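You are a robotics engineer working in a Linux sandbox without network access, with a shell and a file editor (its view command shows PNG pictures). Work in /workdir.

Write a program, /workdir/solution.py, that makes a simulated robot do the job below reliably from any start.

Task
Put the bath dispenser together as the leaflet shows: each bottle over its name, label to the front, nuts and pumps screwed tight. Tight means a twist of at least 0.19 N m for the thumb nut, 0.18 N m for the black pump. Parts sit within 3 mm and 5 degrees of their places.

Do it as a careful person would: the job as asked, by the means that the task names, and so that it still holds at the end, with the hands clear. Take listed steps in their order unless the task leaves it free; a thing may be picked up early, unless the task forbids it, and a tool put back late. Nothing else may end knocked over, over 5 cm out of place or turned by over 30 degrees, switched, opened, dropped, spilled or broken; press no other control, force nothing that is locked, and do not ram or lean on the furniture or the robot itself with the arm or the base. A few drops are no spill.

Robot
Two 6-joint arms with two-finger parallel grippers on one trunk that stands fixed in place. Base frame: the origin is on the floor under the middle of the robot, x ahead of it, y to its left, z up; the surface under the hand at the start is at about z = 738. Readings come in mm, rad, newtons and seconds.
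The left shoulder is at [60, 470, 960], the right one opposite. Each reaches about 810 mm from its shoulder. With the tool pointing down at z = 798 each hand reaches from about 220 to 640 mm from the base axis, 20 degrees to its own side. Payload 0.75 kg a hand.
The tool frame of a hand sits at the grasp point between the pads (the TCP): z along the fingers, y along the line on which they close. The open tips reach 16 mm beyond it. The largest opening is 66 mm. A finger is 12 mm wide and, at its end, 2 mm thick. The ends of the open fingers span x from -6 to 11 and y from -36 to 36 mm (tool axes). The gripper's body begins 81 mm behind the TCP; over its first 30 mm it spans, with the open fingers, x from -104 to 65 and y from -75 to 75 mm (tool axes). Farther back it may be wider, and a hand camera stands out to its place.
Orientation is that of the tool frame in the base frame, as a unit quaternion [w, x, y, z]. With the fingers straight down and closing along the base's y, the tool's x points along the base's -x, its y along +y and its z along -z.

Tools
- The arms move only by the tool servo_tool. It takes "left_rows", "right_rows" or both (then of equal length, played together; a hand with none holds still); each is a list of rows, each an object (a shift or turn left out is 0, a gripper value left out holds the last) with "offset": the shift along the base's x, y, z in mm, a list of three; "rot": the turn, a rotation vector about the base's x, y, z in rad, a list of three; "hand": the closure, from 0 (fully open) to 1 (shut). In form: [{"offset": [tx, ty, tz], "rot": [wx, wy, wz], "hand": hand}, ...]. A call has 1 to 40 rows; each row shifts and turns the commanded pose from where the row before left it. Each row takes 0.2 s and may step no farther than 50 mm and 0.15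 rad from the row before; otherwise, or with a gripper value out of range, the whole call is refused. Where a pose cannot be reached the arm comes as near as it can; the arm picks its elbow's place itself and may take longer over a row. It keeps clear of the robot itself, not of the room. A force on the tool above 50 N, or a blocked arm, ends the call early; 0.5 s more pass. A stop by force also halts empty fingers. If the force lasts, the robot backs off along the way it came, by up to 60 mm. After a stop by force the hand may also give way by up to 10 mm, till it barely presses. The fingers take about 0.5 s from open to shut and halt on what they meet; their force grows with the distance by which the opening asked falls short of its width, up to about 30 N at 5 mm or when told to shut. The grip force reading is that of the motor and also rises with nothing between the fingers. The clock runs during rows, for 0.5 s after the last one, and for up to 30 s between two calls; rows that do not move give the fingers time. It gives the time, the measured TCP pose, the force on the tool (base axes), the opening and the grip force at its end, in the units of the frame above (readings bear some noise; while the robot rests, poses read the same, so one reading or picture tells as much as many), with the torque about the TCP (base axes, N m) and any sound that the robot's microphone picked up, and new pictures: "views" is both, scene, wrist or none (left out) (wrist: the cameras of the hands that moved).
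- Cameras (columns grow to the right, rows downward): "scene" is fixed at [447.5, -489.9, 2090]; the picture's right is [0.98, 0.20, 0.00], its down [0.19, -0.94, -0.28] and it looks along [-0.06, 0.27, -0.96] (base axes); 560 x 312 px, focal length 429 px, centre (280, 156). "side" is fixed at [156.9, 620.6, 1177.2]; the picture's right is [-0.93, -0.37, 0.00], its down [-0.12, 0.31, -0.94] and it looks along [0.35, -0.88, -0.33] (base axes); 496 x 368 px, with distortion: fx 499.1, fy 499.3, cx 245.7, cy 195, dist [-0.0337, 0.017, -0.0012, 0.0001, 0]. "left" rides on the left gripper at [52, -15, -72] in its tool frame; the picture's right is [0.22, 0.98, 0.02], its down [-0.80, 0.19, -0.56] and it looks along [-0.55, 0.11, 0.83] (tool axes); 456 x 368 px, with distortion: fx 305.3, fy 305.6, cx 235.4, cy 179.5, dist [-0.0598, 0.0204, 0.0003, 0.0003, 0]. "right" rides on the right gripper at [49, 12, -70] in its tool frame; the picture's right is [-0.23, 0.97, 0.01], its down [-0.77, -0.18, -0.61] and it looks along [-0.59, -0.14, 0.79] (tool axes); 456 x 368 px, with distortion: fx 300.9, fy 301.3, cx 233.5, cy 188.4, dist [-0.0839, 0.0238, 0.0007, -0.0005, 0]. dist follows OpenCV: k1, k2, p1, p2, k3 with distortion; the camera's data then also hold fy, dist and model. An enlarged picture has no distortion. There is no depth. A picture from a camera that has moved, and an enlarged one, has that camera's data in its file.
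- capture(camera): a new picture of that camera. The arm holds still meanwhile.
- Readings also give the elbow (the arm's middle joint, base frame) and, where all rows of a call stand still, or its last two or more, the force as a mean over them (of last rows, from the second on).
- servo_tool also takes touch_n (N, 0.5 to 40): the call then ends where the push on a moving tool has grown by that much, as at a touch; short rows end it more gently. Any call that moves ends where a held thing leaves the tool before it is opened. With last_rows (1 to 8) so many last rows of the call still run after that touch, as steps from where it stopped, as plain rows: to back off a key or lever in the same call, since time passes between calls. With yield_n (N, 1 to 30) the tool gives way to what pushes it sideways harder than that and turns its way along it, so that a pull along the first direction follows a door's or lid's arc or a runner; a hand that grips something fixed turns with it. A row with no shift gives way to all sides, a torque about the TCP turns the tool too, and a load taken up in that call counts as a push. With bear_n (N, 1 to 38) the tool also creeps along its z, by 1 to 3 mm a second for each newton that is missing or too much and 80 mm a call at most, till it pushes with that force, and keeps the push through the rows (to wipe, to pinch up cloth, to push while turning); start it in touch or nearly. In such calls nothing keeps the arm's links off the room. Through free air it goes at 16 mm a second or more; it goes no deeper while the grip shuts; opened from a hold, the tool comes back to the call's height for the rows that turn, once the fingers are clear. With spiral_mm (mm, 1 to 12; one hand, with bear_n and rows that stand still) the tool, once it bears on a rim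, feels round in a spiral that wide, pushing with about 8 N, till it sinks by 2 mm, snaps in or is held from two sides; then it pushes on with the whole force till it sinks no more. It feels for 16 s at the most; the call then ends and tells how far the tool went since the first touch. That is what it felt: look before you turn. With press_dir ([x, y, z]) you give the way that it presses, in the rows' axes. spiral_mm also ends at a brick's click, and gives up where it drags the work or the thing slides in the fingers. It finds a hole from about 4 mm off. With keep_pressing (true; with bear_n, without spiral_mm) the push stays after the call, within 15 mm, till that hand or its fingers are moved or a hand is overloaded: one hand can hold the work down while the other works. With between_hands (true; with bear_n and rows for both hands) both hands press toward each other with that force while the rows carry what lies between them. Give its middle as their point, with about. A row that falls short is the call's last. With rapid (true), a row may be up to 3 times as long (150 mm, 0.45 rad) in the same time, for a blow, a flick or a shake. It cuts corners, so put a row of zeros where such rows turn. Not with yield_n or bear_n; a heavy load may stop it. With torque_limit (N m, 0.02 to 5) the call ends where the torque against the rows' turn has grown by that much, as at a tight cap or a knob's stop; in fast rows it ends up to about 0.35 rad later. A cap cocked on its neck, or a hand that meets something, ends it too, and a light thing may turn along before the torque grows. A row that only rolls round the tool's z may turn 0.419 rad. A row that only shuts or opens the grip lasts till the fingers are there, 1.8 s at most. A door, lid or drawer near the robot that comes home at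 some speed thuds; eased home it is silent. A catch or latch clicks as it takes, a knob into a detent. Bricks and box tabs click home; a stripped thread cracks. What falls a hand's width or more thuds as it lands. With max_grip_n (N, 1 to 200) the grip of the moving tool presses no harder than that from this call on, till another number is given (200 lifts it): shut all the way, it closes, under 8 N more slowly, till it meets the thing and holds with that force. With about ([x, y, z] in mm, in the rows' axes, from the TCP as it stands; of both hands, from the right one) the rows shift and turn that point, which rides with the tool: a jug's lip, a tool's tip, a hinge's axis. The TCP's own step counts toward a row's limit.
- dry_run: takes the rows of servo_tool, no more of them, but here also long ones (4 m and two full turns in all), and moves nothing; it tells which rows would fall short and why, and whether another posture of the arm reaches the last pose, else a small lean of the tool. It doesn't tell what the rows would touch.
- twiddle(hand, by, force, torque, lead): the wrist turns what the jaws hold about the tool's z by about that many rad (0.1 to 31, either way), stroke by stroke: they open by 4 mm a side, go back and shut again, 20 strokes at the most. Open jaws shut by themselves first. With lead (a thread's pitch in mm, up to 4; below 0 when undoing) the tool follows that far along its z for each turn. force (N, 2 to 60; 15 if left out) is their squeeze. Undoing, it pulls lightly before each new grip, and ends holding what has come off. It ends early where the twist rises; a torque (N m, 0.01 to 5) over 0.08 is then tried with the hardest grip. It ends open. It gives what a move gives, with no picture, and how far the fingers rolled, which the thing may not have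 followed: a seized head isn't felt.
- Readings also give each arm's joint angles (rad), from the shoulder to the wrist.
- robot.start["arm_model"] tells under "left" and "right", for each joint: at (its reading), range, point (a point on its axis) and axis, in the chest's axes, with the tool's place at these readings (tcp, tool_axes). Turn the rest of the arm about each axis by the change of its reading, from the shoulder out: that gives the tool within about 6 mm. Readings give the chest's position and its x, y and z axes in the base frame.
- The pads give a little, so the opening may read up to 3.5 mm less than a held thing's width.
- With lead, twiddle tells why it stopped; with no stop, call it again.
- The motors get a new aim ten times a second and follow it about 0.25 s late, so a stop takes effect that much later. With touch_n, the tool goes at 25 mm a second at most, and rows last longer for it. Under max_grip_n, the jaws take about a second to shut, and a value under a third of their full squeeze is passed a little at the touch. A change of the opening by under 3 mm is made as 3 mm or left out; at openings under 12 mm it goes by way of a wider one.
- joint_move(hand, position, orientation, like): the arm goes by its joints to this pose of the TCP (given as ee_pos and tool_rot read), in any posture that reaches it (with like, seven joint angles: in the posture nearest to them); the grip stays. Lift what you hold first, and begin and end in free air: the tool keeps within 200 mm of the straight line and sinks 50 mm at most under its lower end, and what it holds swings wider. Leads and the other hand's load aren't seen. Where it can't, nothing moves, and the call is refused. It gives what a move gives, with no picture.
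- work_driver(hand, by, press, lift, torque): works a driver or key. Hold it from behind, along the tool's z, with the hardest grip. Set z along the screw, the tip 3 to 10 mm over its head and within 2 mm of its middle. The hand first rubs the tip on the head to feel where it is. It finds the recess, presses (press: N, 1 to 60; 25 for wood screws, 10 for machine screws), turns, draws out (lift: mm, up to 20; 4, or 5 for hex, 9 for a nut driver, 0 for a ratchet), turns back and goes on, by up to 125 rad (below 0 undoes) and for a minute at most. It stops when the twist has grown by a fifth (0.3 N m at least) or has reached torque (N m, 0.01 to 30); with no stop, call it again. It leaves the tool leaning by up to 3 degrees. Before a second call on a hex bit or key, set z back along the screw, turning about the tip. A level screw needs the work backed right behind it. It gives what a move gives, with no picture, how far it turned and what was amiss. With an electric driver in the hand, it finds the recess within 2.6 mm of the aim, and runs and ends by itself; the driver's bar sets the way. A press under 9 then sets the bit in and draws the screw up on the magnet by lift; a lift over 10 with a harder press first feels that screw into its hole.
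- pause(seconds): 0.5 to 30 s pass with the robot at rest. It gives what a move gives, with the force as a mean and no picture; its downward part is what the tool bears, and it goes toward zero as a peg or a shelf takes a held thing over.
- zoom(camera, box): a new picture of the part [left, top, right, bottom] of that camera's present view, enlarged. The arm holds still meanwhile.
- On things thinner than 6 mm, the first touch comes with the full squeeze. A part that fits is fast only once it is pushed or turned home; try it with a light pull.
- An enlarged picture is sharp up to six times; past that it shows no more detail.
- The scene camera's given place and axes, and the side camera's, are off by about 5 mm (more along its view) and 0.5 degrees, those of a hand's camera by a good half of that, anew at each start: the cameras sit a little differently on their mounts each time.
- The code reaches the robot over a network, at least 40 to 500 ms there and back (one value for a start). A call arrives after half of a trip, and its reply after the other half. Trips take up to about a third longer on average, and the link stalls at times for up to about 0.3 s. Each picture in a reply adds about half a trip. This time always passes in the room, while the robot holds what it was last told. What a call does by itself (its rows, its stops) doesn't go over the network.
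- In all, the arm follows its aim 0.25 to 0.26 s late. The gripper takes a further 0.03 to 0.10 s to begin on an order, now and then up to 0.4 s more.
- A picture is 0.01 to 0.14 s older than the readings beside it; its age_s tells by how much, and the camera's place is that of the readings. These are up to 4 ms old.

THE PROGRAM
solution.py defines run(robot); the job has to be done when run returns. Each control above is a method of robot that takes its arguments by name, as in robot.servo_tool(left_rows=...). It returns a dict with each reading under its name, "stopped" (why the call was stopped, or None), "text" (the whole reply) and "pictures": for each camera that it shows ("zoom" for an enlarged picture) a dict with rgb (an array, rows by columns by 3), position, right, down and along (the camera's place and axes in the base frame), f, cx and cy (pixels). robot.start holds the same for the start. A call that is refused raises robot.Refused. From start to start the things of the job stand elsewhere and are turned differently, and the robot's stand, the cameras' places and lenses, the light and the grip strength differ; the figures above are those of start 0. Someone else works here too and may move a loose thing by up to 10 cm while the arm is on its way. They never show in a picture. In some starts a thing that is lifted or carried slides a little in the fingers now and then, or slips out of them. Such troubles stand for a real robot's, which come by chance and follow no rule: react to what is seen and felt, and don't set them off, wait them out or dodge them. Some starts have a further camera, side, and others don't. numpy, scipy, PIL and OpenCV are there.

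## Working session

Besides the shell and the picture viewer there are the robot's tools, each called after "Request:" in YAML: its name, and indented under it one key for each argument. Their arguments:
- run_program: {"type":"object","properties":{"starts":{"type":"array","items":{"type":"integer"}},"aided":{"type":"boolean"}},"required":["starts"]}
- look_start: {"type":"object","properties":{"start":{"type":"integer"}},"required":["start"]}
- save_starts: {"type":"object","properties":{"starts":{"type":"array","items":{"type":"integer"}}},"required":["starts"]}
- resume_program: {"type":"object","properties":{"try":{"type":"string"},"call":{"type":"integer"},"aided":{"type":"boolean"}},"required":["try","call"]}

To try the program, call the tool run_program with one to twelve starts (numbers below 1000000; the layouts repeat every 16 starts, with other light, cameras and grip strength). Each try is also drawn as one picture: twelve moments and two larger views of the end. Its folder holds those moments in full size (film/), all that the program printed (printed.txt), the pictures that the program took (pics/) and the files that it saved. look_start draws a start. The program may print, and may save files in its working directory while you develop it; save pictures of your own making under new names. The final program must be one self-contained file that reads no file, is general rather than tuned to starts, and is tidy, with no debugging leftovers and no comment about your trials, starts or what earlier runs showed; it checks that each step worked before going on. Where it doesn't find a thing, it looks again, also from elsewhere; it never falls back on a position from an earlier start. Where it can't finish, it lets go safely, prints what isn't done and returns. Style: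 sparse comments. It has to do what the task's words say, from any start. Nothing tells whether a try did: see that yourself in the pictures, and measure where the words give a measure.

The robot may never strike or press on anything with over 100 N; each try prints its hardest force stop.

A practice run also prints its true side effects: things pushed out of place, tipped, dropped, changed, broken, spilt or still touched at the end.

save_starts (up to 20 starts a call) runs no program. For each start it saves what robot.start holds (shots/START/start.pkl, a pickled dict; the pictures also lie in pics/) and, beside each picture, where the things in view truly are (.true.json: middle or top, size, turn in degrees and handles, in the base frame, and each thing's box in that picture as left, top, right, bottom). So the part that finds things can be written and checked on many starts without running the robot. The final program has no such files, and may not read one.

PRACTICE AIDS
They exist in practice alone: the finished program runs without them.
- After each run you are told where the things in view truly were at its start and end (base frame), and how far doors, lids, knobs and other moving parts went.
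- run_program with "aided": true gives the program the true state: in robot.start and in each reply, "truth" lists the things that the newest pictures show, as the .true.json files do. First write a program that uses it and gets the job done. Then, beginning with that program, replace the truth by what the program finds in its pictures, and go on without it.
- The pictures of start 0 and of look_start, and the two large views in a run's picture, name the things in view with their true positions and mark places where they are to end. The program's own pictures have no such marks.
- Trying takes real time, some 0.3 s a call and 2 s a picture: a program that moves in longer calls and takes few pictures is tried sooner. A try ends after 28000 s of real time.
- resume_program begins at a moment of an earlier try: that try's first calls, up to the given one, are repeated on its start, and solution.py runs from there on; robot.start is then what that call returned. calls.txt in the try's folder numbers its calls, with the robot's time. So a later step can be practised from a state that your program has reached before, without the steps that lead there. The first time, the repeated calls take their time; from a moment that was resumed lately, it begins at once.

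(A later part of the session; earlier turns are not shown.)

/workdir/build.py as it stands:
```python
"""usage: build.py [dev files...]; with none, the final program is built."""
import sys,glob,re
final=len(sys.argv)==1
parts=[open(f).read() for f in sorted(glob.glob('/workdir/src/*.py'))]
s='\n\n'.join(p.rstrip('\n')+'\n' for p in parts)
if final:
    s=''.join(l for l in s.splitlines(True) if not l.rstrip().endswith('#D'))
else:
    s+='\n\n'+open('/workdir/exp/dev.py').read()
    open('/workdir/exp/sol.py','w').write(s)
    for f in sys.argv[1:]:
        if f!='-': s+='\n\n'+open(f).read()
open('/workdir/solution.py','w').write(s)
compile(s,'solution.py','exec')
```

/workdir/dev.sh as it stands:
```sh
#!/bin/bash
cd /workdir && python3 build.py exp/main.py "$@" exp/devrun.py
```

```bash
cd /workdir && cat src/h_cell.py src/i_hand.py
```

```text
# ---------------------------------------------------------------- looking and handling

# bearing and radius of the wrist, height, lean, side lean and turn of the tool
SURVEY = [(0.0, 330, 1000, 0, 0, 0.9), (0.1, 520, 960, 0, 0, 2.0), (0.6, 560, 955, -0.3, 0, 2.6),
          (1.0, 420, 990, 0, 0.35, 1.3), (1.05, 540, 955, 0.4, 0, 0.7), (0.7, 330, 955, 0.5, 0, 0),
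          (0.75, 520, 1010, 0, -0.35, 0), (1.1, 520, 955, 0.3, 0, -0.5), (0.9, 560, 955, 0, 0, -1.4),
          (0.5, 540, 965, -0.3, 0, -2.6), (0.35, 440, 955, 0, 0.35, -1.7), (0.2, 330, 960, 0.35, -0.3, -0.7)]


class Cell(Planner):
    def __init__(self, robot):
        super().__init__()
        self.robot, self.scene = robot, View(robot.start['pictures']['scene'])
        self.arms = {name: Arm(self, name) for name in ('left', 'right')}

    def area(self):
        grid = np.meshgrid(np.arange(215, 800, 15), np.arange(-600, 540, 15), self.table + np.array([0, 160]))
        return np.stack(grid, -1).reshape(-1, 3)

    def park(self, arm):
        """Swings the arm out to where it hides the least of the table."""
        def shown(q):
            view = View(self.robot.start['pictures']['scene'])
            view.cover_balls(arm.bulk(q))
            return view.shows(self.area()).mean() - 0.05 * abs(q[0]) + 0.05 * q[1]

        rest = max((np.array([-out * arm.side, lift, 1.5 - lift, 0, 1.5, 0])
                    for out in (1.2, 1.55, 1.85) for lift in (-0.1, -0.5)), key=shown)
        if np.abs(arm.q - rest).max() > 0.15:
            arm.go(self.route(arm, arm.kin.tool(rest)), 1.5)

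    def travel(self, arm, T):
        for other in self.arms.values():
            if other is not arm:
                self.park(other)
        path = arm.held and self.low_route(arm, T)
        trace('LOW', path and len(path)) if arm.held else 0  #D
        arm.go(path or self.route(arm, T), 0.6 if arm.held else 1.0)

    def scene_part(self, box):
        view = View(self.robot.zoom(camera='scene', box=box.tolist())['pictures']['zoom'])
        view.T = self.scene.T
        for arm in self.arms.values():
            view.cover_balls(arm.bulk(arm.q))
        return view

    def from_above(self, points):
        return self.scene_part(self.scene.box_around(points, 25))

    def overview(self):
        for arm in self.arms.values():
            self.park(arm)
        size = np.array(self.scene.valid.shape[::-1])
        tile = size / min(6, self.scene.depth(np.array([500, -50, self.table])) / self.scene.f)
        uv = self.scene.pixels(self.area())[self.scene.shows(self.area())]
        corners = np.clip(uv.min(0) + np.unique((uv - uv.min(0)) // (tile - 3), axis=0) * (tile - 3), 0, size - tile)
        return stitched([self.scene_part(np.r_[corner, np.minimum(corner + tile, size)]) for corner in corners])

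    def view_of(self, thing, points, facing):
        """A hand picture of some points of a thing, as nearly from the given side as can be, or None."""
        others, middle, best = self.besides(thing), points.mean(0), (0.15, None, None)
        nearest = np.clip(np.ptp(points, axis=0).max(), 180, 270)
        for arm, distance, aside, above in itertools.product(
                self.arms.values(), nearest + np.array([0, 70, 150]), np.linspace(-1.2, 1.2, 9), (0.6, 0.8, 1.0, 1.2)):
            way = level(heading(facing) + aside) * np.cos(above) + Z * np.sin(above)
            worth = way @ unit(facing) * (nearest / distance) ** 0.5
            R = tool_axes(heading(-way), PI / 2 - above - 0.6)
            R = rot(aligning(R @ arm.lens[:3, 2], -unit(way - 0.12 * Z))) @ R
            eye = middle + distance * way
            T = pose(eye - R @ arm.lens[:3, 3], R)
            if worth > best[0] and arm.solve(T, 0.06) is not None and self.room(arm.body(arm.solve(T), OPEN), self.things) > 30:
                worth *= (1 - np.any([t.hides(points, eye, 1) for t in others], 0).mean()) ** 4
                best = max(best, (worth, arm, T), key=lambda option: option[0])
        _, arm, T = best
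        if arm is None:
            return None
        self.travel(arm, T)
        arm.open()
        return arm.picture(points, 25)

    def calibrate(self):
        """Looks at the table from many postures; returns the hands' pictures."""
        calibration, views = Calibration(self.overview(), self.arms), []
        for arm in self.arms.values():
            matched = 0
            for bearing, radius, z, lean, side, turn in SURVEY:
                R = tool_axes((bearing - turn) * arm.side, lean, side * arm.side)
                spot = arm.kin.shoulder + level(bearing * arm.side) * radius + R[:, 2] * HAND
                arm.go(self.crossing(arm, arm.q, arm.kin.joints(pose(np.r_[spot[:2], z], R))), 1.4)
                arm.send([{}])
                views.append(arm.picture())
                matched += calibration.add(views[-1])
            self.park(arm)
            if matched < 6:
                raise Failed(f'the {arm.name} arm could not be calibrated')
        calibration.solve()
        self.scene.T, self.table = calibration.scene, calibration.table
        for view in views:
            view.T = self.arms[view.name].kin.camera(view.q, view.given)
        return views
# ---------------------------------------------------------------- handling parts

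PLATE_ENDS = (-STUD_X, 0, 0), (STUD_X, 0, 0)
# For a part and what takes it: the heights above its seat at which it has to pass an edge, and the points that must fit.
ENTRIES = {
    ('bottle', 'stand'): [(SLAB_TOP - FLOOR, [(25, 25, 0), (-25, -25, 0)])],
    ('plate', 'stand'): [(FLOOR + NECK_TOP - POST_TOP, PLATE_ENDS), (STUD_TOP - POST_TOP, PLATE_ENDS)],
    ('nut', 'stand'): [(STUD_TOP - NUT_SET, [(0, 0, 0)])],
    ('pump', 'bottle'): [(NECK_TOP - PUMP_SET + TUBE, [(0, 0, -TUBE)]), (NECK_TOP - PUMP_SET, [(0, 0, 0)])],
    ('pump', 'block'): [(TUBE, [(0, 0, -TUBE)])]}
PECKS = np.r_[np.zeros((2, 3)), 1.5 * level(np.arange(5) * 0.8 * PI), 3 * level(np.arange(7) * 6 * PI / 7)]
SLIDES, SWINGS = (4, 8, 12, 17, 23, 30, 38), np.outer((0.05, 0.12, 0.2, 0.3, 0.42, 0.56), (-1, 1))
LEAD, PACE = dict(nut=1.0, pump=2.8), dict(nut=1.0, pump=0.35)
STILL_LOOSE = dict(nut=NUT_SET - 3.5, pump=FLOOR + PUMP_SET - 2.7)
SNUG, FREE, FIRM, TIGHT = 0.13, 0.17, 0.24, 0.33  # N m as read, with up to 0.14 of friction


class Handler(Cell):
    def host_of(self, part, T):
        """The thing in or on which a part at this pose sits."""
        for kind, (x, y) in ('bottle', (9, 9)), ('stand', (140, 45)), ('block', (115, 35)):
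            for thing in self.every(kind):
                u, v, w = np.abs(thing.local(T[:3, 3]))
                if u < x and v < y and w > 8 and (kind != 'bottle' or part.kind == 'pump'):
                    return thing
        return None

    def riders(self, thing):
        loose = self.besides(thing, *[arm.held for arm in self.arms.values()])
        return [rider for t in loose if self.host_of(t, t.T) is thing for rider in [t] + self.riders(t)]

    def locate(self, thing, views, spread=None, guesses=(), pivot=None, least=None):
        """Corrects the pose of a thing and its riders; tells how well the views show it there or at a guess, 0 if not."""
        best, found, riders = None, 0.0, self.riders(thing)
        if spread is None:
            spread, pivot = (STANDING, None) if tilt_of(thing.T) < 0.008 else (LOOSE, pose(thing.middle()))
            if spread is STANDING and thing.kind == 'bottle':
                spread = UNTURNED
        least = least or (0.33 if thing.kind == 'bottle' else 0.42)
        for T in [thing.T, *guesses]:
            trial = thing.at(T)
            others = self.besides(thing, *riders) + [t.at(T @ inv(thing.T) @ t.T) for t in riders]
            share, count = fit(trial, views, others, spread, pivot)
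            trace('  fit', thing.kind, share, count, rel(thing.T, trial.T))  #D
            if count > 25 and share > least:
                best, found, least = trial.T, share, share + (0.065 if T is thing.T else 0.02)
            if least > 0.8:
                break
        trace('locate', thing.kind, found, 'LOST' if best is None else rel(thing.T, best))  #D
        if found:
            for rider in riders:
                rider.T = best @ inv(thing.T) @ rider.T
            thing.T = best
        return found

    def look(self, arm, thing, margin=12, **options):
        points = thing.surface()
        views = [arm.picture(points, margin), self.from_above(points)]
        found = self.locate(thing, views, **options)
        if found and thing.kind == 'bottle':
            thing.signs = thing.signs + label_signs(thing, views, self.besides(thing))
        return found

    def look_at_load(self, arm):
        """Sees how the part sits in the fingers, where it may have slid or swung down."""
        part, before, pivot = arm.held, arm.held.T, arm.T @ pose((PAD_X, 0, TIP - 3))

        def slipped(slides, swings):
            poses = [turned(shifted(before, slide * unit(pivot[:3, 2] - Z)), swing * pivot[:3, 1], pivot[:3, 3])
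                     for slide, swing in itertools.product(slides, swings)]
            return [T for T in poses if part.at(T).distance(pivot[None, :3, 3]) < (9 if part.kind == 'bottle' else 4)]

        found = self.look(arm, part, spread=IN_HAND, pivot=pivot, guesses=slipped(SLIDES, [0]) + slipped([0], SWINGS.flat))
        if found < 0.52:
            found += self.look(arm, part, 35, spread=SLIPPED, pivot=pivot, least=max(found + 0.09, 0.45),
                               guesses=slipped((0, *SLIDES), (0, *SWINGS[1::2].flat)))
        if not found:
            raise Failed(f'the {part.kind} does not sit well in the fingers')
        arm.grip = inv(arm.T) @ part.T

    def look_at_host(self, arm, host):
        if host.kind == 'bottle':
            self.look_at_host(arm, self.host_of(host, host.T))
        elif not self.look(arm, host, least=0.3):
            raise Failed(f'the {host.kind} has moved')

    def take(self, arm, grasp, part):
        self.travel(arm, backed_off(part.T @ grasp.T))
        arm.open(grasp.opening)
        for _ in range(2):
            if not self.look(arm, part):
                raise Failed(f'the {part.kind} is not where it was')
            T = part.T @ grasp.T
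            if arm.T[2, 3] > T[2, 3] + 30:
                arm.slide(backed_off(T, 20))
        arm.settle(backed_off(T, 14 if grasp.in_hole else 8), 2, slack=4)
        if apply(T, fingers(0))[..., 2].min() < self.table + 1.5:
            arm.settle(arm.raised(T, 4), 1.2, slack=2.5)
            arm.lower(T[2, 3] - 5, 3)
        else:
            arm.settle(T, 1.2)
        arm.shut()
        trace('gripped', part.kind, arm.width, grasp.width, rel(T, arm.T))  #D
        if abs(arm.width + 1.5 - grasp.width) > 5:
            raise Failed(f'the fingers missed the {part.kind}')
        arm.held, arm.grip = part, grasp.grip
        arm.grip[::2, 3] = (inv(arm.T) @ part.T)[::2, 3]

    def drag(self, arm, grasp, spot):
        part, rest = arm.held, self.every('rest')[0]
        pulled_along = spot @ inv(part.T) @ rest.T
        arm.slide(shifted(spot @ inv(arm.grip), Z), 0.15)
        self.let_go(arm)
        part.T = pose(np.r_[part.place[:2], spot[2, 3]], rot(Z * yaw_of(part.T)))
        if not self.look(arm, part, guesses=[turned(part.T, Z * by, (spot @ grasp.T)[:3, 3]) for by in (-0.04, 0.04)]):
            raise Failed('the plate did not follow')
        self.look(arm, rest, guesses=[pulled_along], least=0.3)

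    def lift(self, arm, grasp):
        part, floor = arm.held, arm.T[2, 3]
        for _ in range(3):
            if part.kind == 'bottle' and arm.strain(arm.T):
                trace('HAUL', arm.strain(arm.T), self.haul(arm))  #D
                arm.slide(shifted(arm.T, self.haul(arm) + 4 * Z), 0.3)
            top = shifted(arm.T, Z * (floor + grasp.lift + 2 - arm.T[2, 3]))
            arm.slide(top, 0.3)
            if part.kind != 'bottle':
                break
            weight = np.clip(arm.weigh(), part.weight, min(1.3 * part.weight, HEAVIEST))
            trace('WEIGHT', arm.weigh(), weight, arm.T[2, 3] - floor)  #D
            for bottle in self.every('bottle'):
                bottle.weight = weight
            if arm.T[2, 3] > floor + 0.53 * grasp.lift:
                break
            arm.play[1] += arm.kin.joints(top)[1] - arm.q[1]
        self.look_at_load(arm)

    def put(self, arm, grasp, spot):
        part, host = arm.held, self.host_of(arm.held, spot)
        entries = ENTRIES.get((part.kind, host.kind), []) if host else []
        seat = inv(host.T) @ spot if host else spot

        def tool(height):
            T = shifted(host.T @ seat if host else seat, Z * height) @ inv(arm.grip)
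            for tip in 0, 0.02, 0.04, 0.06:
                tipped = turned(T, tip * np.cross(level(heading(arm.wrist(T))), Z), (T @ arm.grip)[:3, 3])
                if arm.solve(tipped, -0.04) is not None:
                    return tipped
            if host:
                raise Failed(f'the {part.kind} cannot be set down as it is held')
            return shifted(spot @ inv(grasp.grip), Z * height)

        self.travel(arm, tool(grasp.lift + 4))
        for height, points in entries:
            for aside in PECKS:
                self.look_at_load(arm)
                self.look_at_host(arm, host)
                T = shifted(tool(height * part.scale), aside * (2.5 if height >= TUBE else 1))
                arm.settle(arm.raised(T, 6), 0.8, apply(arm.grip, np.array(points) * part.scale), 2.5)
                passed = arm.lower(T[2, 3] - min(height / 2, 4))
                if not passed and part.kind == 'pump' and height < TUBE and arm.T[2, 3] < T[2, 3] + 4:
                    passed = arm.stir(T[2, 3] - 2.5)
                trace('PECK', part.kind, height, aside[:2], passed, rel(T @ arm.grip, part.T))  #D
                if passed:
                    break
                arm.slide(arm.spared(shifted(arm.T, 9 * Z)), 0.25)
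            else:
                raise Failed(f'the {part.kind} does not go in')
            if height > TUBE:
                arm.slide(tool((height - TUBE + 14) * part.scale), 0.25)
        if entries:
            if arm.T[2, 3] > tool(8)[2, 3]:
                arm.slide(arm.spared(tool(4)), 0.2)
        else:
            self.look_at_load(arm)
            arm.settle(arm.raised(tool(0), 14), 3, slack=4)
        arm.lower(tool(0)[2, 3] - 12, 6)
        trace('SEATED', part.kind, rel(tool(0) @ arm.grip, part.T))  #D
        resting = host.T @ seat if host else shifted(spot, (part.middle() - part.at(spot).middle()) * (X + Y))
        self.let_go(arm)
        caught, part.T = [part.T] * int(part.place[2] > resting[2, 3] + 3), resting
        if not self.look(arm, part, guesses=caught):
            raise Failed(f'the {part.kind} did not stay as it was put')

    def let_go(self, arm):
        arm.follow([arm.q])
        arm.held = None
        arm.open(arm.width + 16)
        arm.slide(backed_off(arm.T))

    def grip_round(self, arm, part, yaw, lean, views):
        """Takes a new grip on a seated nut or pump, from just above it; tells whether the fingers hold it well."""
        before = part.T
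        views = views + [arm.picture(part.core())]
        if not self.locate(part, views, np.array([3, 3, 1, 0.0005, 0.0005, 0.2 * (part.kind == 'pump'), 0])):
            raise Failed(f'the {part.kind} has left its thread')
        if norm((part.T - before)[:2, 3]) > 2.5:
            seen = part.T
            self.look_at_host(arm, self.host_of(part, before))
            part.T = seen
        grasp = round_grasp(part, yaw, lean)
        T = pose(part.place) @ grasp.T
        if not round_grasp(part, yaw - yaw_of(part.T), lean).spares(part):
            return False
        if arm.T[2, 3] > T[2, 3] + 20:
            arm.settle(backed_off(T), 3, slack=6)
            arm.slide(backed_off(T, 5), 0.7)
        arm.settle(T, slack=1.2 if part.kind == 'nut' else 2)
        arm.shut()
        return abs(arm.width + 1.5 - grasp.width) < 4

    def stand_yaw(self, centre):
        guesses = [turned(self.stand.T, -Z * by, centre) for by in (0.03, 0.06, 0.1)]
        self.locate(self.stand, [self.from_above(self.stand.surface())], guesses=guesses, least=0.3)
        return yaw_of(self.stand.T)

    def stroke(self, arm, part, span, feeling):
        """Turns the gripped part clockwise, in one go or step by step. Returns the angle and the greatest twist,
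        which counts for more if it turned the whole stand."""
        start, before, centre, twist = arm.kin.tool(arm.q), part.T, part.place, 0.0

        def screwed(T, angle):
            return shifted(turned(T, -Z * angle, centre), -Z * LEAD[part.kind] * angle / (2 * PI))

        path = [arm.kin.joints(shifted(screwed(start, angle), -Z)) for angle in np.linspace(0, span, int(span / 0.08) + 2)[1:]]
        felt = []  #D
        if feeling:
            unturned = self.stand_yaw(centre)
            for row in arm.steps(path, 0.7 * PACE[part.kind]):
                stop, twist = arm.send([row])['stopped'], max(twist, arm.twist())
                felt.append(arm.twist())  #D
                if stop or twist > TIGHT:
                    break
                if twist > FREE and wrap(unturned - self.stand_yaw(centre)) > 0.045:
                    twist += TIGHT - FIRM
                    trace('STAND TURNS', np.degrees(unturned - yaw_of(self.stand.T)))  #D
                    break
        else:
            stop = arm.follow(path, PACE[part.kind], torque_limit=SNUG)['stopped']
            twist = FIRM if stop else arm.twist()
        angle = wrap(yaw_of(start @ inv(arm.T)) - span / 2) + span / 2
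        trace('stroke', part.kind, arm.name, '%.0f of %.0f' % (np.degrees(angle), np.degrees(span)), int(feeling), bool(stop), 'tw', arm.twist(), 'w', arm.width, 'z', self.stand.local(centre)[2], ' '.join('%.0f' % (100 * t) for t in felt))  #D
        part.T = screwed(before, angle)
        return angle, twist

    def screw(self, part):
        """Runs the part down in long strokes, then tightens it in short ones while feeling the twist.
        Where the fingers slip early, or the part still looks high, it takes more strokes to be sure."""
        sweeps, opening = self.sweeps(part), round_grasp(part, 0, 0).opening
        arm, last, ended, views = None, None, 0.0, []
        feeling, sure, total, misses = False, 0.0, 0.0, 0
        for count in range(80):
            sweep, yaws = self.short_stroke(part, sweeps, last, count % 3 - 1) if feeling else self.long_stroke(part, sweeps, arm)
            if part.kind == 'nut' and sweep is last:
                back = np.linspace(ended, yaws[0], int(abs(ended - yaws[0]) / 0.1) + 2)
                arm.go([arm.kin.joints(pose(part.place + 5 * Z) @ round_grasp(part, yaw, sweep.lean).T) for yaw in back], 2)
            else:
                if arm:
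                    arm.slide(backed_off(arm.T), 0.7)
                arm, last = sweep.arm, sweep
                self.travel(arm, backed_off(pose(part.place) @ round_grasp(part, yaws[0], sweep.lean).T))
                if abs(arm.width - opening) > 3:
                    arm.open(opening)
            if self.grip_round(arm, part, yaws[0], sweep.lean, views):
                angle, twist = self.stroke(arm, part, yaws[0] - yaws[-1], feeling)
                down = self.stand.local(part.place)[2] < STILL_LOOSE[part.kind]
                gain = np.interp(twist, (FREE, FIRM, TIGHT), (0.1, 0.35, 1)) * (1 if down else 0.3)
                sure, feeling = (sure + gain) * (feeling and twist > FREE), twist > FREE
            else:
                angle, misses = 0.0, misses + 1
                trace('MISS', part.kind, arm.width)  #D
            arm.open(opening)
            total, ended = total + angle, yaws[0] - angle
            if sure >= 1 or misses > 3 or total * LEAD[part.kind] > 2 * PI * 10:
                break
            views = [arm.picture(part.core())]
        arm.slide(backed_off(arm.T))
        trace('SCREWED', part.kind, sure, total / 2 / PI, self.stand.local(part.place))  #D
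        if sure < 1:
            raise Failed(f'the {part.kind} does not get tight')
```

```bash
cd /workdir && cat src/j_job.py exp/main.py exp/devrun.py exp/dev.py
```

```text
# ---------------------------------------------------------------- the job

ORDER = ['bottle'] * 3 + ['plate'] + ['nut'] * 2 + ['pump'] * 3


class Job(Handler):
    def __init__(self, robot):
        super().__init__(robot)
        self.stand, self.reference, self.done = None, None, []

    def survey(self):
        """Finds everything; returns the bottles in the order of their name tags."""
        views = self.calibrate()
        self.reference = overview = self.overview()
        self.things = find_all(overview, views, self.table)
        self.stand, bottles = self.things[0], self.every('bottle')
        if self.stand.T[0, 1] < 0:
            self.stand.T = self.stand.T @ pose(R=rot(Z * PI))
        for thing in self.things:
            thing.hue = hue_of(thing, overview)
        for bottle in bottles:
            bottle.signs = label_signs(bottle, [overview] + views, self.besides(bottle))
        return [bottles[i] for i in assign([self.tag(x, views) for x in (-PITCH, 0, PITCH)], [t.hue for t in bottles])]

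    def front_view(self, thing, T, middle, half):
        corners = middle + np.array([[u, 0, v] for u in (-1, 0, 1) for v in (-1, 0, 1)]) * half
        return self.view_of(thing, thing.at(T).point(corners), -T[:3, 1])

    def tag(self, x, views):
        for _ in range(2):
            found = tag_hues(self.stand, x, filter(None, views), self.besides(self.stand))
            if found:
                return np.median(found, axis=0)
            views = [self.front_view(self.stand, self.stand.T, (x, -46, 25), (24, 0, 12))]
        return np.full(3, np.nan)

    def face(self, bottle, surely):
        """Turns the bottle's frame so that the label is its front; looks at its sides while in doubt."""
        unseen = [0, 1, 2, 3]
        while unseen and (surely or np.diff(np.sort(bottle.signs))[-1] < 0.25):
            quarter = max(unseen, key=lambda i: bottle.signs[i])
            unseen.remove(quarter)
            view = self.front_view(bottle, bottle.T @ pose(R=rot(Z * quarter * PI / 2)), (0, -25, 66), (14, 0, 28))
            if view:
                self.locate(bottle, [view, self.from_above(bottle.surface())])
                signs = label_signs(bottle, [view], self.besides(bottle))
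                bottle.signs = np.clip(bottle.signs, -1, 1) + signs
                surely = surely and signs[quarter] < 0
            trace('face', quarter, bool(view), bottle.signs)  #D
        quarter = int(bottle.signs.argmax())
        bottle.T, bottle.signs = bottle.T @ pose(R=rot(Z * quarter * PI / 2)), np.roll(bottle.signs, -quarter)

    def searches(self, part, overview):
        """Views in which to seek a part, the parts of them that count, and the heights at which it may be."""
        last_seen = part.place
        yield overview, changed(self.reference, overview, [part.surface(), part.at(part.noted).surface()]), (0, 12, 40, 80, 120)
        yield overview, overview, (0, 120)
        patch = np.array([[x, y, self.table + 5] for x in range(-120, 121, 40) for y in range(-120, 121, 40)])
        for spot in sorted(itertools.product((330, 560), range(-440, 441, 220), (0,)), key=lambda p: norm(p - last_seen))[:6]:
            for side in -1, 1:
                view = self.view_of(part, patch + spot, np.array([-0.1, 0.4 * side, 1]))
                if view:
                    yield view, view, (0, 40)

    def seek(self, part, overview, others):
        """Finds a part that has moved or fallen, and makes sure of its pose from close by."""
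        tracker, best = Tracker(part, others, self.table), (0.0, part.T)
        for stage, (view, searched, heights) in enumerate(self.searches(part, overview)):
            for lead in itertools.islice(tracker.leads(view, searched, heights), 3 if view is overview else 1):
                believed, part.T = part.T, lead[0].T
                points = np.concatenate([thing.core()[::9] for thing in lead[:4]])
                views = [view, *filter(None, [self.view_of(part, points, np.array([-0.5, side, 1])) for side in (-0.6, 0.6)])]
                part.T = believed
                if len(views) > 1:
                    best = max(best, tracker.settled(lead, views), key=lambda pair: pair[0])
                    trace('REFOUND', part.kind, best[0], len(views), part.at(best[1]).middle(), np.degrees(tilt_of(best[1])), tracker.gap(part.at(best[1]))); note(part, best[1], lead, views, others)  #D
                if best[0] > 0.5:
                    break
            if best[0] > max(0.47 - 0.025 * stage, 0.37):
                part.T, part.signs = best[1], np.zeros(4)
                return
        raise Failed(f'the {part.kind} cannot be found')

    def track(self, host, overview):
        """Finds the stand or the block after a push, by its own outline or by that of the plate on it."""
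        finder, guesses = Finder(overview, self.table), []
        for mark in [host] + [t for t in self.riders(host) if t.kind == 'plate']:
            variants = [mark.at(pose(Z * mark.place[2], rot(Z * by) @ mark.T[:3, :3])) for by in np.arange(-1, 1, 0.025)]
            found = finder.search(variants, 12, lambda t: norm(t.place - mark.place) < 130)
            guesses += [t.T @ inv(mark.T) @ host.T for _, t in found]
        if not self.locate(host, [overview], guesses=guesses, least=0.25) and host is self.stand:
            raise Failed('the stand cannot be found')

    def refresh(self, suspect=None):
        """Checks from above that the loose things are where they were, and finds those that are not."""
        def strayed(thing):
            now, before = thing.at(thing.T), thing.at(thing.T)
            (share, count), (former, _) = [fit(t, [view], self.besides(thing), STANDING)
                                           for t, view in ((now, overview), (before, self.reference))]
            trace('check', thing.kind, share, former, rel(thing.T, now.T))  #D
            return count > 25 and (share < max(0.75 * former, 0.22) or norm(now.surface() - thing.surface()).max() > 4)

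        overview = self.overview()
        for host in self.every('stand') + self.every('block'):
            if strayed(host):
                self.track(host, overview)
        lost = [t for t in self.besides(*self.done) if t is suspect or t.kind in LIFT and strayed(t)]
        for part in list(lost):
            self.seek(part, overview, self.besides(*lost))
            lost.remove(part)
        self.reference = overview
        for thing in self.things:
            thing.noted, self.farthest = thing.T, max(self.farthest, thing.surface()[:, 0].max())

    def seat(self, spot):
        return pose(self.stand.point(spot), self.stand.T[:3, :3])

    def sits(self, part, spot):
        off = inv(self.seat(spot)) @ part.T
        if part.kind in LEAD:
            return norm(off[:2, 3]) < dict(nut=10, pump=30)[part.kind] and -10 < off[2, 3] < 2.8 and tilt_of(off) < 0.12
        turn = wrap(yaw_of(off), 2 * PI if part.kind == 'bottle' else PI)
        return norm(off[:3, 3]) < 3 and max(tilt_of(off), abs(turn)) < np.radians(4.5)

    def carry(self, part, way):
        """One leg; after trouble, what is still held goes back to where it came from."""
        arm, grasp = way.arm, way.grasp
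        self.take(arm, grasp, part)
        if not grasp.lift:
            return self.drag(arm, grasp, way.end)
        origin = part.T
        try:
            self.lift(arm, grasp)
            self.put(arm, grasp, way.end)
        except Failed as trouble:
            trace('TROUBLE in carry', trouble)  #D
            if arm.held:
                self.put(arm, grasp, origin)
            raise

    def release(self):
        """Sets down what is still held and takes the hands off."""
        for arm in self.arms.values():
            with contextlib.suppress(Failed, self.robot.Refused):
                if arm.held:
                    arm.lower(self.table, 22)
            with contextlib.suppress(Failed, self.robot.Refused):
                if arm.held or arm.T[2, 3] < self.table + 200:
                    self.let_go(arm)

    def bring(self, part, plan):
        """Carries a part till the plan has no further leg; after trouble it looks at everything anew."""
        stale, suspect = True, None
        for _ in range(20):
            try:
                if stale:
                    self.refresh(suspect)
                way = plan()
                if way is None:
                    return
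                trace('LEG', part.kind, way.arm.name, 'lean', np.degrees(way.grasp.lean), 'w', way.grasp.width, apply(way.grasp.T, (PAD_X, 0, 13)), part.place, way.end[:3, 3], 'tilt', np.degrees([tilt_of(part.T), tilt_of(way.end)]).round(), 'margin', self.margin)  #D
                self.carry(part, way)
                stale = False
            except (Failed, self.robot.Refused, ValueError, cv2.error) as trouble:
                print('Trying again:', trouble)
                trace('TROUBLE', trouble if isinstance(trouble, Failed) else traceback.format_exc()); spy(part.place, 100)  #D
                self.release()
                stale, suspect = True, part
        raise Failed(f'the {part.kind} could not be fitted')

    def make_way(self, nut, part, spot):
        def plan():
            return self.next_leg(nut, None) if self.hemmed_in(nut, part, self.seat(spot)) else None

        if plan():
            self.bring(nut, plan)

    def install(self, part, spot):
        def plan():
            if part.kind == 'bottle':
                self.face(part, self.sits(part, spot))
            if not self.sits(part, spot):
                return self.next_leg(part, self.seat(spot))
            if part.kind in LEAD:
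                self.screw(part)

        for nut in self.every('nut') if part.kind not in LEAD else []:
            self.make_way(nut, part, spot)
        self.bring(part, plan)
        self.done.append(part)

    def assemble(self):
        for bottle, x in zip(self.survey(), (-PITCH, 0, PITCH)):
            self.install(bottle, (x, 0, FLOOR))
        self.install(self.every('plate')[0], (0, 0, POST_TOP))
        for nut, x in zip(sorted(self.every('nut'), key=lambda t: t.place[0]), (-STUD_X, STUD_X)):
            self.install(nut, (x, 0, NUT_SET))
        for pump, x in zip(sorted(self.every('pump'), key=lambda t: t.place[0]), (-PITCH, 0, PITCH)):
            self.install(pump, (x, 0, FLOOR + PUMP_SET))


def run(robot):
    job = Job(robot)
    try:
        job.assemble()
        print('The dispenser is assembled.')
    except Exception as trouble:
        trace(traceback.format_exc())  #D
        print(f'Not done: {trouble}. Still to be fitted:', ', '.join(ORDER[len(job.done):]))
        job.release()
    for arm in job.arms.values():
        with contextlib.suppress(Failed, robot.Refused):
            job.park(arm)
main=run
class Rec:
    def __init__(s,robot): s.r=robot; s.start=robot.start; s.log=[]; s.tag=''; s.Refused=robot.Refused; s.t=0
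    def __getattr__(s,name):
        def f(**k):
            r=getattr(s.r,name)(**k); s.t=r.get('t',s.t); s.last=r
            s.log.append(dict(n=len(s.log)+1,name=name,tag=s.tag,args=k,r={a:b for a,b in r.items() if a!='pictures'},pics={a:{c:d for c,d in b.items() if c!='rgb'} for a,b in r.get('pictures',{}).items()}))
            if name!='zoom':
                extra=[l for l in r['text'].splitlines() if not l.startswith(('t:','left_','right_','chest','stops so far','stopped in','left joints','right joints'))]
                if extra or r['stopped']: trace('  !!',r['stopped'],'|',' / '.join(extra)[:300])
            return r
        return f
REC=None
def trace(*a):
    TRACE.append('%d %.0f '%(len(REC.log),REC.t)+' '.join(str(np.round(x,2)) if isinstance(x,(float,np.ndarray)) else str(x) for x in a))
def from_truth(tr,k):
    out=[]
    for t in tr:
        kind=t['name'].split()[-1]
        if kind not in SHAPES: continue
        a=np.radians(t['yaw']); T=pose(np.r_[t['centre'][:2],t['foot_top_z'][0]],rot(Z*a))
        if kind=='pump': T=T@pose([0,7.8*k,TUBE*k],rot(-Z*PI/2))
        o=Thing(kind,T,k); o.name=t['name']; out.append(o)
    return out
def spy(p,size=60,word=None,cam=None):
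    P=REC.start['pictures']; cam=cam or ('side' if 'side' in P else 'scene')
    r=REC.zoom(camera=cam,box=View(P[cam]).box_around(np.array([p]),size).tolist())
    n=sum(bool(e['pics']) for e in REC.log)
    trace('  spy pic#%d'%n,[(t['name'][-8:],t['centre'],t['yaw'],t['tilt'],t['foot_top_z']) for t in r.get('truth',[]) if word and word in t['name'] and norm((t['centre']-p)[:2])<40])
def run(robot):
    global REC
    REC=robot=Rec(robot); t0=time.time()
    try: main(robot)
    except Exception: trace(traceback.format_exc()); print(traceback.format_exc()[-300:])
    finally:
        pickle.dump(robot.log,open('log.pkl','wb')); open('trace.txt','w').write('\n'.join(TRACE)+'\n'); print('real',round(time.time()-t0))
def rel(a,b):
    d=inv(a)@b; return np.r_[d[:3,3],np.degrees(rotvec(d))].round(1)
FITS=[]; VIEWS={}; _vi=View.__init__
def _vi2(s,data,arm=None): _vi(s,data,arm); s.n=len(REC.log) if REC else 0
View.__init__=_vi2
_fit=fit
def fit(thing,views,others,spread,pivot=None,*a,**k):
    T=thing.T; r=_fit(thing,views,others,spread,pivot,*a,**k)
    if len(views)<5 and views[0].valid.size<4e5 and len(a)==0:
        FITS.append(dict(n=len(REC.log),kind=thing.kind,T0=T,T=thing.T,k=thing.scale,others=[(o.kind,o.T) for o in others],spread=spread,pivot=pivot,kw=k,r=r,views=[v.n for v in views]))
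        for v in views: VIEWS[v.n]=dict(T=v.T,name=v.name,valid=np.packbits(v.valid))
    return r
_run=run
def run(robot):
    try: _run(robot)
    finally: pickle.dump((FITS,VIEWS),open('fits.pkl','wb'))
NOTES=[]
def note(part,T,lead,views,others):
    tr=[t for e in REC.log[-12:] for t in e['r'].get('truth',[]) if t['name'].endswith(part.kind)]
    tr=min(tr,key=lambda t:norm(t['centre']-part.at(T).middle())) if tr else None
    trace('  TRUE',tr and (tr['centre'],tr['tilt'],tr['foot_top_z']))
    NOTES.append(dict(n=len(REC.log),kind=part.kind,k=part.scale,hue=part.hue,T=T,lead=[t.T for t in lead],truth=tr,others=[(o.kind,o.T,o.scale) for o in others],views=[(v.n,v.name,v.T,np.packbits(v.valid)) for v in views]))
    pickle.dump(NOTES,open('notes.pkl','wb'))
import pickle, time, sys, os, traceback
np.set_printoptions(precision=2,suppress=True,linewidth=200)
TRACE=[]
def trace(*a):
    TRACE.append(' '.join(str(np.round(x,2)) if isinstance(x,(float,np.ndarray)) else str(x) for x in a))
def rel(a,b):
    d=inv(a)@b; return np.r_[d[:3,3],np.degrees(rotvec(d))].round(1)
def note(*a): pass
```

```bash
cd /workdir && ./dev.sh && wc -l solution.py
```

```text
2255 solution.py
```

Request:
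run_program:
  starts: [1000,1001,1002,1003,1004,1005,1006,1007,1008,1009]
  aided: false

```text
start 1000: the program ran to its end; ended at 1791 s after 1122 calls; force stops 0; side effects: none; picture: runs/028_start1000/film.png
truly, at the start (base frame, mm): shampoo bottle middle [501.0, 150.0, 814.0], turned -65.0 degrees; conditioner bottle middle [549.0, 39.0, 814.0], turned 107.0 degrees; body wash bottle middle [452.0, 66.0, 814.0], turned -106.0 degrees; locking plate middle [532.0, -263.0, 759.0], turned -119.0 degrees; thumb nut middle [342.0, -366.0, 753.0], turned -107.0 degrees; thumb nut middle [303.0, -322.0, 753.0], turned 103.0 degrees; black pump middle [280.0, -495.0, 830.0], turned 10.0 degrees; black pump middle [357.0, -482.0, 830.0], turned 10.0 degrees; black pump middle [433.0, -469.0, 830.0], turned 10.0 degrees; pump block middle [355.0, -474.0, 799.0], turned -80.0 degrees; slate dispenser stand middle [426.0, -181.0, 815.0], turned -135.0 degrees; plate rest middle [529.0, -265.0, 751.0], turned -115.0 degrees
truly, at the end (base frame, mm): shampoo bottle middle [478.0, -128.0, 828.0], turned -137.0 degrees; conditioner bottle middle [426.0, -182.0, 828.0], turned -137.0 degrees; body wash bottle middle [374.0, -235.0, 828.0], turned -137.0 degrees; locking plate middle [425.0, -183.0, 872.0], turned -135.0 degrees; thumb nut middle [338.0, -272.0, 882.0], turned -109.0 degrees; thumb nut middle [514.0, -91.0, 882.0], turned -128.0 degrees; black pump middle [475.0, -121.0, 857.0], turned -153.0 degrees; black pump middle [421.0, -175.0, 857.0], turned -146.0 degrees; black pump middle [373.0, -227.0, 857.0], turned -176.0 degrees
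The dispenser is assembled.
real 1801

start 1001: the program ran to its end; ended at 2406 s after 1268 calls; force stops 0; side effects: none; picture: runs/028_start1001/film.png
truly, at the start (base frame, mm): shampoo bottle middle [529.0, 194.0, 816.0], turned -110.0 degrees; conditioner bottle middle [385.0, 102.0, 816.0], turned -97.0 degrees; body wash bottle middle [612.0, 126.0, 816.0], turned 160.0 degrees; locking plate middle [630.0, -190.0, 760.0], turned -110.0 degrees; thumb nut middle [332.0, -159.0, 754.0], turned -44.0 degrees; thumb nut middle [452.0, -325.0, 754.0], turned -113.0 degrees; black pump middle [429.0, -490.0, 833.0], turned 28.0 degrees; black pump middle [502.0, -458.0, 833.0], turned 24.0 degrees; black pump middle [575.0, -426.0, 833.0], turned 24.0 degrees; slate dispenser stand middle [498.0, -134.0, 818.0], turned -95.0 degrees; pump block middle [499.0, -450.0, 801.0], turned -66.0 degrees; plate rest middle [630.0, -194.0, 751.0], turned -92.0 degrees
truly, at the end (base frame, mm): shampoo bottle middle [508.0, -56.0, 831.0], turned -98.0 degrees; conditioner bottle middle [500.0, -133.0, 831.0], turned -98.0 degrees; body wash bottle middle [493.0, -209.0, 831.0], turned -98.0 degrees; locking plate middle [500.0, -133.0, 876.0], turned -95.0 degrees; thumb nut middle [513.0, -3.0, 887.0], turned 106.0 degrees; thumb nut middle [487.0, -262.0, 887.0], turned -155.0 degrees; black pump middle [506.0, -48.0, 860.0], turned -167.0 degrees; black pump middle [498.0, -125.0, 860.0], turned -160.0 degrees; black pump middle [488.0, -202.0, 860.0], turned -149.0 degrees
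Trying again: the bottle is not where it was
The dispenser is assembled.
real 2285

start 1002: the program ran to its end; ended at 2073 s after 1148 calls; force stops 0; side effects: none; picture: runs/028_start1002/film.png
truly, at the start (base frame, mm): shampoo bottle middle [460.0, 174.0, 803.0], turned -77.0 degrees; conditioner bottle middle [568.0, 252.0, 803.0], turned -51.0 degrees; body wash bottle middle [353.0, 199.0, 803.0], turned -23.0 degrees; locking plate middle [616.0, 42.0, 748.0], turned -92.0 degrees; thumb nut middle [401.0, -204.0, 741.0], turned -92.0 degrees; thumb nut middle [642.0, -172.0, 741.0], turned -111.0 degrees; black pump middle [424.0, -391.0, 819.0], turned 26.0 degrees; black pump middle [496.0, -357.0, 819.0], turned 26.0 degrees; black pump middle [567.0, -322.0, 819.0], turned 26.0 degrees; pump block middle [492.0, -349.0, 788.0], turned -64.0 degrees
truly, at the end (base frame, mm): shampoo bottle middle [480.0, 44.0, 817.0], turned -90.0 degrees; conditioner bottle middle [482.0, -32.0, 817.0], turned -90.0 degrees; body wash bottle middle [485.0, -108.0, 817.0], turned -90.0 degrees; locking plate middle [481.0, -33.0, 862.0], turned -88.0 degrees; thumb nut middle [478.0, 96.0, 873.0], turned -15.0 degrees; thumb nut middle [487.0, -161.0, 873.0], turned -31.0 degrees; black pump middle [475.0, 37.0, 846.0], turned -39.0 degrees; black pump middle [491.0, -31.0, 846.0], turned 96.0 degrees; black pump middle [492.0, -104.0, 846.0], turned 122.0 degrees
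The dispenser is assembled.
real 1918

start 1003: the program ran to its end; ended at 2914 s after 1704 calls; force stops 0; side effects: none; picture: runs/028_start1003/film.png
truly, at the start (base frame, mm): shampoo bottle middle [444.0, 94.0, 800.0], turned -117.0 degrees; conditioner bottle middle [597.0, 217.0, 800.0], turned -65.0 degrees; body wash bottle middle [497.0, 385.0, 800.0], turned 54.0 degrees; locking plate middle [632.0, -80.0, 748.0], turned -109.0 degrees; thumb nut middle [397.0, -229.0, 742.0], turned -82.0 degrees; thumb nut middle [493.0, -231.0, 742.0], turned -118.0 degrees; black pump middle [341.0, -312.0, 815.0], turned -20.0 degrees; black pump middle [411.0, -338.0, 815.0], turned -20.0 degrees; black pump middle [481.0, -364.0, 815.0], turned -16.0 degrees; slate dispenser stand middle [518.0, -45.0, 801.0], turned -99.0 degrees; pump block middle [414.0, -331.0, 786.0], turned -110.0 degrees; plate rest middle [628.0, -78.0, 740.0], turned -87.0 degrees
truly, at the end (base frame, mm): shampoo bottle middle [544.0, 42.0, 814.0], turned -100.0 degrees; conditioner bottle middle [531.0, -29.0, 814.0], turned -100.0 degrees; body wash bottle middle [519.0, -100.0, 814.0], turned -100.0 degrees; locking plate middle [533.0, -29.0, 855.0], turned -100.0 degrees; thumb nut middle [552.0, 90.0, 866.0], turned -146.0 degrees; thumb nut middle [511.0, -148.0, 866.0], turned -8.0 degrees; black pump middle [341.0, -312.0, 815.0], turned -20.0 degrees; black pump middle [411.0, -338.0, 815.0], turned -20.0 degrees; black pump middle [481.0, -364.0, 815.0], turned -16.0 degrees
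Trying again: the stand has moved
Trying again: the stand has moved
Trying again: the stand has moved
Trying again: the stand has moved
Trying again: the stand has moved
Trying again: the stand has moved
Trying again: the stand has moved
Trying again: the stand has moved
Trying again: the stand has moved
Trying again: the stand has moved
Trying again: the stand has moved
Trying again: the stand has moved
Trying again: the stand has moved
Trying again: something is under the hand
Trying again: the nut has left its thread
Trying again: the nut cannot be found
Not done: the nut could not be fitted. Still to be fitted: nut, pump, pump, pump
real 2682

start 1004: the program ran to its end; ended at 2283 s after 1200 calls; force stops 0; side effects: none; picture: runs/028_start1004/film.png
truly, at the start (base frame, mm): shampoo bottle middle [476.0, 268.0, 807.0], turned -128.0 degrees; conditioner bottle middle [445.0, 23.0, 807.0], turned 33.0 degrees; body wash bottle middle [565.0, -6.0, 807.0], turned -34.0 degrees; locking plate middle [602.0, -196.0, 760.0], turned 77.0 degrees; thumb nut middle [312.0, -196.0, 753.0], turned -88.0 degrees; thumb nut middle [436.0, -380.0, 753.0], turned -99.0 degrees; black pump middle [391.0, -486.0, 822.0], turned 17.0 degrees; black pump middle [458.0, -466.0, 822.0], turned 15.0 degrees; black pump middle [525.0, -445.0, 822.0], turned 17.0 degrees; slate dispenser stand middle [441.0, -167.0, 809.0], turned -91.0 degrees; pump block middle [456.0, -459.0, 794.0], turned -73.0 degrees; plate rest middle [598.0, -195.0, 752.0], turned -100.0 degrees
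truly, at the end (base frame, mm): shampoo bottle middle [443.0, -100.0, 820.0], turned -94.0 degrees; conditioner bottle middle [440.0, -167.0, 820.0], turned -94.0 degrees; body wash bottle middle [438.0, -234.0, 820.0], turned -94.0 degrees; locking plate middle [440.0, -167.0, 860.0], turned -92.0 degrees; thumb nut middle [437.0, -280.0, 869.0], turned 144.0 degrees; thumb nut middle [444.0, -53.0, 869.0], turned 102.0 degrees; black pump middle [443.0, -107.0, 846.0], turned 2.0 degrees; black pump middle [442.0, -174.0, 846.0], turned 13.0 degrees; black pump middle [438.0, -241.0, 846.0], turned -3.0 degrees
The dispenser is assembled.
real 2164

start 1005: the program ran to its end; ended at 1930 s after 1129 calls; force stops 0; side effects: none; picture: runs/028_start1005/film.png
truly, at the start (base frame, mm): shampoo bottle middle [612.0, 149.0, 814.0], turned -108.0 degrees; conditioner bottle middle [503.0, 152.0, 814.0], turned -118.0 degrees; body wash bottle middle [358.0, 211.0, 814.0], turned -51.0 degrees; locking plate middle [588.0, -116.0, 760.0], turned 60.0 degrees; thumb nut middle [379.0, -166.0, 754.0], turned -179.0 degrees; thumb nut middle [467.0, -240.0, 754.0], turned -57.0 degrees; black pump middle [432.0, -357.0, 830.0], turned -17.0 degrees; black pump middle [506.0, -379.0, 830.0], turned -17.0 degrees; black pump middle [579.0, -401.0, 830.0], turned -17.0 degrees; slate dispenser stand middle [461.0, -50.0, 816.0], turned -89.0 degrees; pump block middle [508.0, -372.0, 800.0], turned -107.0 degrees
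truly, at the end (base frame, mm): shampoo bottle middle [466.0, 29.0, 828.0], turned -96.0 degrees; conditioner bottle middle [461.0, -45.0, 828.0], turned -96.0 degrees; body wash bottle middle [456.0, -118.0, 828.0], turned -96.0 degrees; locking plate middle [460.0, -44.0, 871.0], turned 86.0 degrees; thumb nut middle [470.0, 80.0, 882.0], turned 118.0 degrees; thumb nut middle [452.0, -169.0, 882.0], turned -38.0 degrees; black pump middle [468.0, 37.0, 857.0], turned 165.0 degrees; black pump middle [458.0, -52.0, 857.0], turned -20.0 degrees; black pump middle [450.0, -124.0, 857.0], turned -46.0 degrees
The dispenser is assembled.
real 1947

start 1006: the program ran to its end; ended at 3495 s after 1592 calls; force stops 0; side effects: none; picture: runs/028_start1006/film.png
truly, at the start (base frame, mm): shampoo bottle middle [508.0, 214.0, 798.0], turned -55.0 degrees; conditioner bottle middle [665.0, 33.0, 798.0], turned 122.0 degrees; body wash bottle middle [392.0, 3.0, 798.0], turned 70.0 degrees; locking plate middle [590.0, -244.0, 749.0], turned 65.0 degrees; thumb nut middle [466.0, -345.0, 743.0], turned -123.0 degrees; thumb nut middle [403.0, -199.0, 743.0], turned -88.0 degrees; black pump middle [378.0, -427.0, 812.0], turned -16.0 degrees; black pump middle [446.0, -446.0, 812.0], turned -16.0 degrees; black pump middle [513.0, -465.0, 812.0], turned -16.0 degrees; pump block middle [448.0, -439.0, 785.0], turned -106.0 degrees; slate dispenser stand middle [521.0, -140.0, 799.0], turned -108.0 degrees; plate rest middle [593.0, -243.0, 741.0], turned -104.0 degrees
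truly, at the end (base frame, mm): shampoo bottle middle [572.0, -78.0, 811.0], turned -115.0 degrees; conditioner bottle middle [544.0, -140.0, 811.0], turned -113.0 degrees; body wash bottle middle [518.0, -202.0, 811.0], turned -113.0 degrees; locking plate middle [544.0, -141.0, 850.0], turned 67.0 degrees; thumb nut middle [590.0, -34.0, 860.0], turned -72.0 degrees; thumb nut middle [500.0, -246.0, 860.0], turned 151.0 degrees; black pump middle [565.0, -80.0, 837.0], turned -69.0 degrees; black pump middle [700.0, -131.0, 753.0], turned -48.0 degrees; black pump middle [512.0, -465.0, 812.0], turned -16.0 degrees
Trying again: the stand has moved
Trying again: the pump cannot be set down as it is held
Trying again: the pump is out of reach
Trying again: the pump is out of reach
Trying again: the pump is out of reach
Trying again: the pump is out of reach
Trying again: the pump is out of reach
Trying again: the pump is out of reach
Trying again: the pump is out of reach
Trying again: the pump is out of reach
Trying again: the pump is out of reach
Trying again: the pump is out of reach
Trying again: the pump is out of reach
Trying again: the pump is out of reach
Trying again: the pump is out of reach
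Trying again: the pump is out of reach
Trying again: the pump is out of reach
Trying again: the pump is out of reach
Trying again: the pump is out of reach
Trying again: the pump is out of reach
Not done: the pump could not be fitted. Still to be fitted: pump, pump
real 3485

start 1007: the program ran to its end; ended at 2132 s after 1175 calls; force stops 0; side effects: none; picture: runs/028_start1007/film.png
truly, at the start (base frame, mm): shampoo bottle middle [570.0, 239.0, 799.0], turned -65.0 degrees; conditioner bottle middle [513.0, 416.0, 799.0], turned 124.0 degrees; body wash bottle middle [375.0, 164.0, 799.0], turned 46.0 degrees; locking plate middle [608.0, 50.0, 752.0], turned 88.0 degrees; thumb nut middle [487.0, -242.0, 745.0], turned -69.0 degrees; thumb nut middle [454.0, -182.0, 745.0], turned -115.0 degrees; black pump middle [605.0, -297.0, 814.0], turned 39.0 degrees; black pump middle [660.0, -254.0, 814.0], turned 39.0 degrees; black pump middle [714.0, -211.0, 814.0], turned 39.0 degrees; slate dispenser stand middle [468.0, 6.0, 801.0], turned -96.0 degrees; plate rest middle [609.0, 52.0, 744.0], turned -108.0 degrees
truly, at the end (base frame, mm): shampoo bottle middle [474.0, 75.0, 812.0], turned -97.0 degrees; conditioner bottle middle [468.0, 8.0, 812.0], turned -97.0 degrees; body wash bottle middle [462.0, -58.0, 812.0], turned -97.0 degrees; locking plate middle [467.0, 9.0, 851.0], turned 85.0 degrees; thumb nut middle [458.0, -104.0, 861.0], turned 86.0 degrees; thumb nut middle [478.0, 121.0, 861.0], turned 70.0 degrees; black pump middle [480.0, 79.0, 838.0], turned 121.0 degrees; black pump middle [474.0, 13.0, 838.0], turned 129.0 degrees; black pump middle [468.0, -53.0, 838.0], turned 130.0 degrees
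Trying again: the plate did not follow
Trying again: the nut is not where it was
The dispenser is assembled.
real 2101

start 1008: the program ran to its end; ended at 1976 s after 1066 calls; force stops 0; side effects: none; picture: runs/028_start1008/film.png
truly, at the start (base frame, mm): shampoo bottle middle [562.0, 59.0, 803.0], turned -111.0 degrees; conditioner bottle middle [339.0, -11.0, 803.0], turned -92.0 degrees; body wash bottle middle [427.0, 109.0, 803.0], turned -106.0 degrees; locking plate middle [595.0, -132.0, 752.0], turned -105.0 degrees; thumb nut middle [319.0, -216.0, 746.0], turned -80.0 degrees; thumb nut middle [576.0, -348.0, 746.0], turned -93.0 degrees; black pump middle [368.0, -433.0, 818.0], turned 4.0 degrees; black pump middle [441.0, -428.0, 818.0], turned 4.0 degrees; black pump middle [514.0, -423.0, 818.0], turned 4.0 degrees; pump block middle [441.0, -420.0, 789.0], turned -86.0 degrees; slate dispenser stand middle [468.0, -154.0, 805.0], turned -96.0 degrees; plate rest middle [590.0, -133.0, 744.0], turned -92.0 degrees
truly, at the end (base frame, mm): shampoo bottle middle [473.0, -84.0, 817.0], turned -97.0 degrees; conditioner bottle middle [466.0, -154.0, 817.0], turned -97.0 degrees; body wash bottle middle [460.0, -224.0, 817.0], turned -98.0 degrees; locking plate middle [467.0, -154.0, 858.0], turned -96.0 degrees; thumb nut middle [477.0, -35.0, 868.0], turned -147.0 degrees; thumb nut middle [455.0, -273.0, 868.0], turned -24.0 degrees; black pump middle [472.0, -91.0, 844.0], turned -7.0 degrees; black pump middle [462.0, -148.0, 844.0], turned -145.0 degrees; black pump middle [455.0, -218.0, 844.0], turned -143.0 degrees
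The dispenser is assembled.
real 1893

start 1009: the program ran to its end; ended at 2270 s after 1270 calls; force stops 0; side effects: none; picture: runs/028_start1009/film.png
truly, at the start (base frame, mm): shampoo bottle middle [636.0, 143.0, 808.0], turned -92.0 degrees; conditioner bottle middle [545.0, 273.0, 808.0], turned -67.0 degrees; body wash bottle middle [379.0, 121.0, 808.0], turned -179.0 degrees; locking plate middle [596.0, -80.0, 754.0], turned -97.0 degrees; thumb nut middle [358.0, -300.0, 748.0], turned -58.0 degrees; thumb nut middle [492.0, -284.0, 748.0], turned -99.0 degrees; black pump middle [443.0, -405.0, 824.0], turned 8.0 degrees; black pump middle [519.0, -394.0, 824.0], turned 8.0 degrees; black pump middle [595.0, -384.0, 824.0], turned 8.0 degrees; slate dispenser stand middle [478.0, -83.0, 810.0], turned -107.0 degrees; plate rest middle [591.0, -81.0, 746.0], turned -111.0 degrees; pump block middle [518.0, -386.0, 794.0], turned -82.0 degrees; leaflet middle [749.0, -93.0, 863.0], turned -100.0 degrees
truly, at the end (base frame, mm): shampoo bottle middle [501.0, -14.0, 822.0], turned -110.0 degrees; conditioner bottle middle [479.0, -84.0, 822.0], turned -110.0 degrees; body wash bottle middle [456.0, -154.0, 822.0], turned -110.0 degrees; locking plate middle [480.0, -84.0, 865.0], turned -108.0 degrees; thumb nut middle [517.0, 35.0, 876.0], turned -154.0 degrees; thumb nut middle [440.0, -203.0, 876.0], turned -160.0 degrees; black pump middle [505.0, -21.0, 851.0], turned 27.0 degrees; black pump middle [474.0, -90.0, 851.0], turned -41.0 degrees; black pump middle [455.0, -146.0, 851.0], turned -176.0 degrees
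The dispenser is assembled.
real 2203
```

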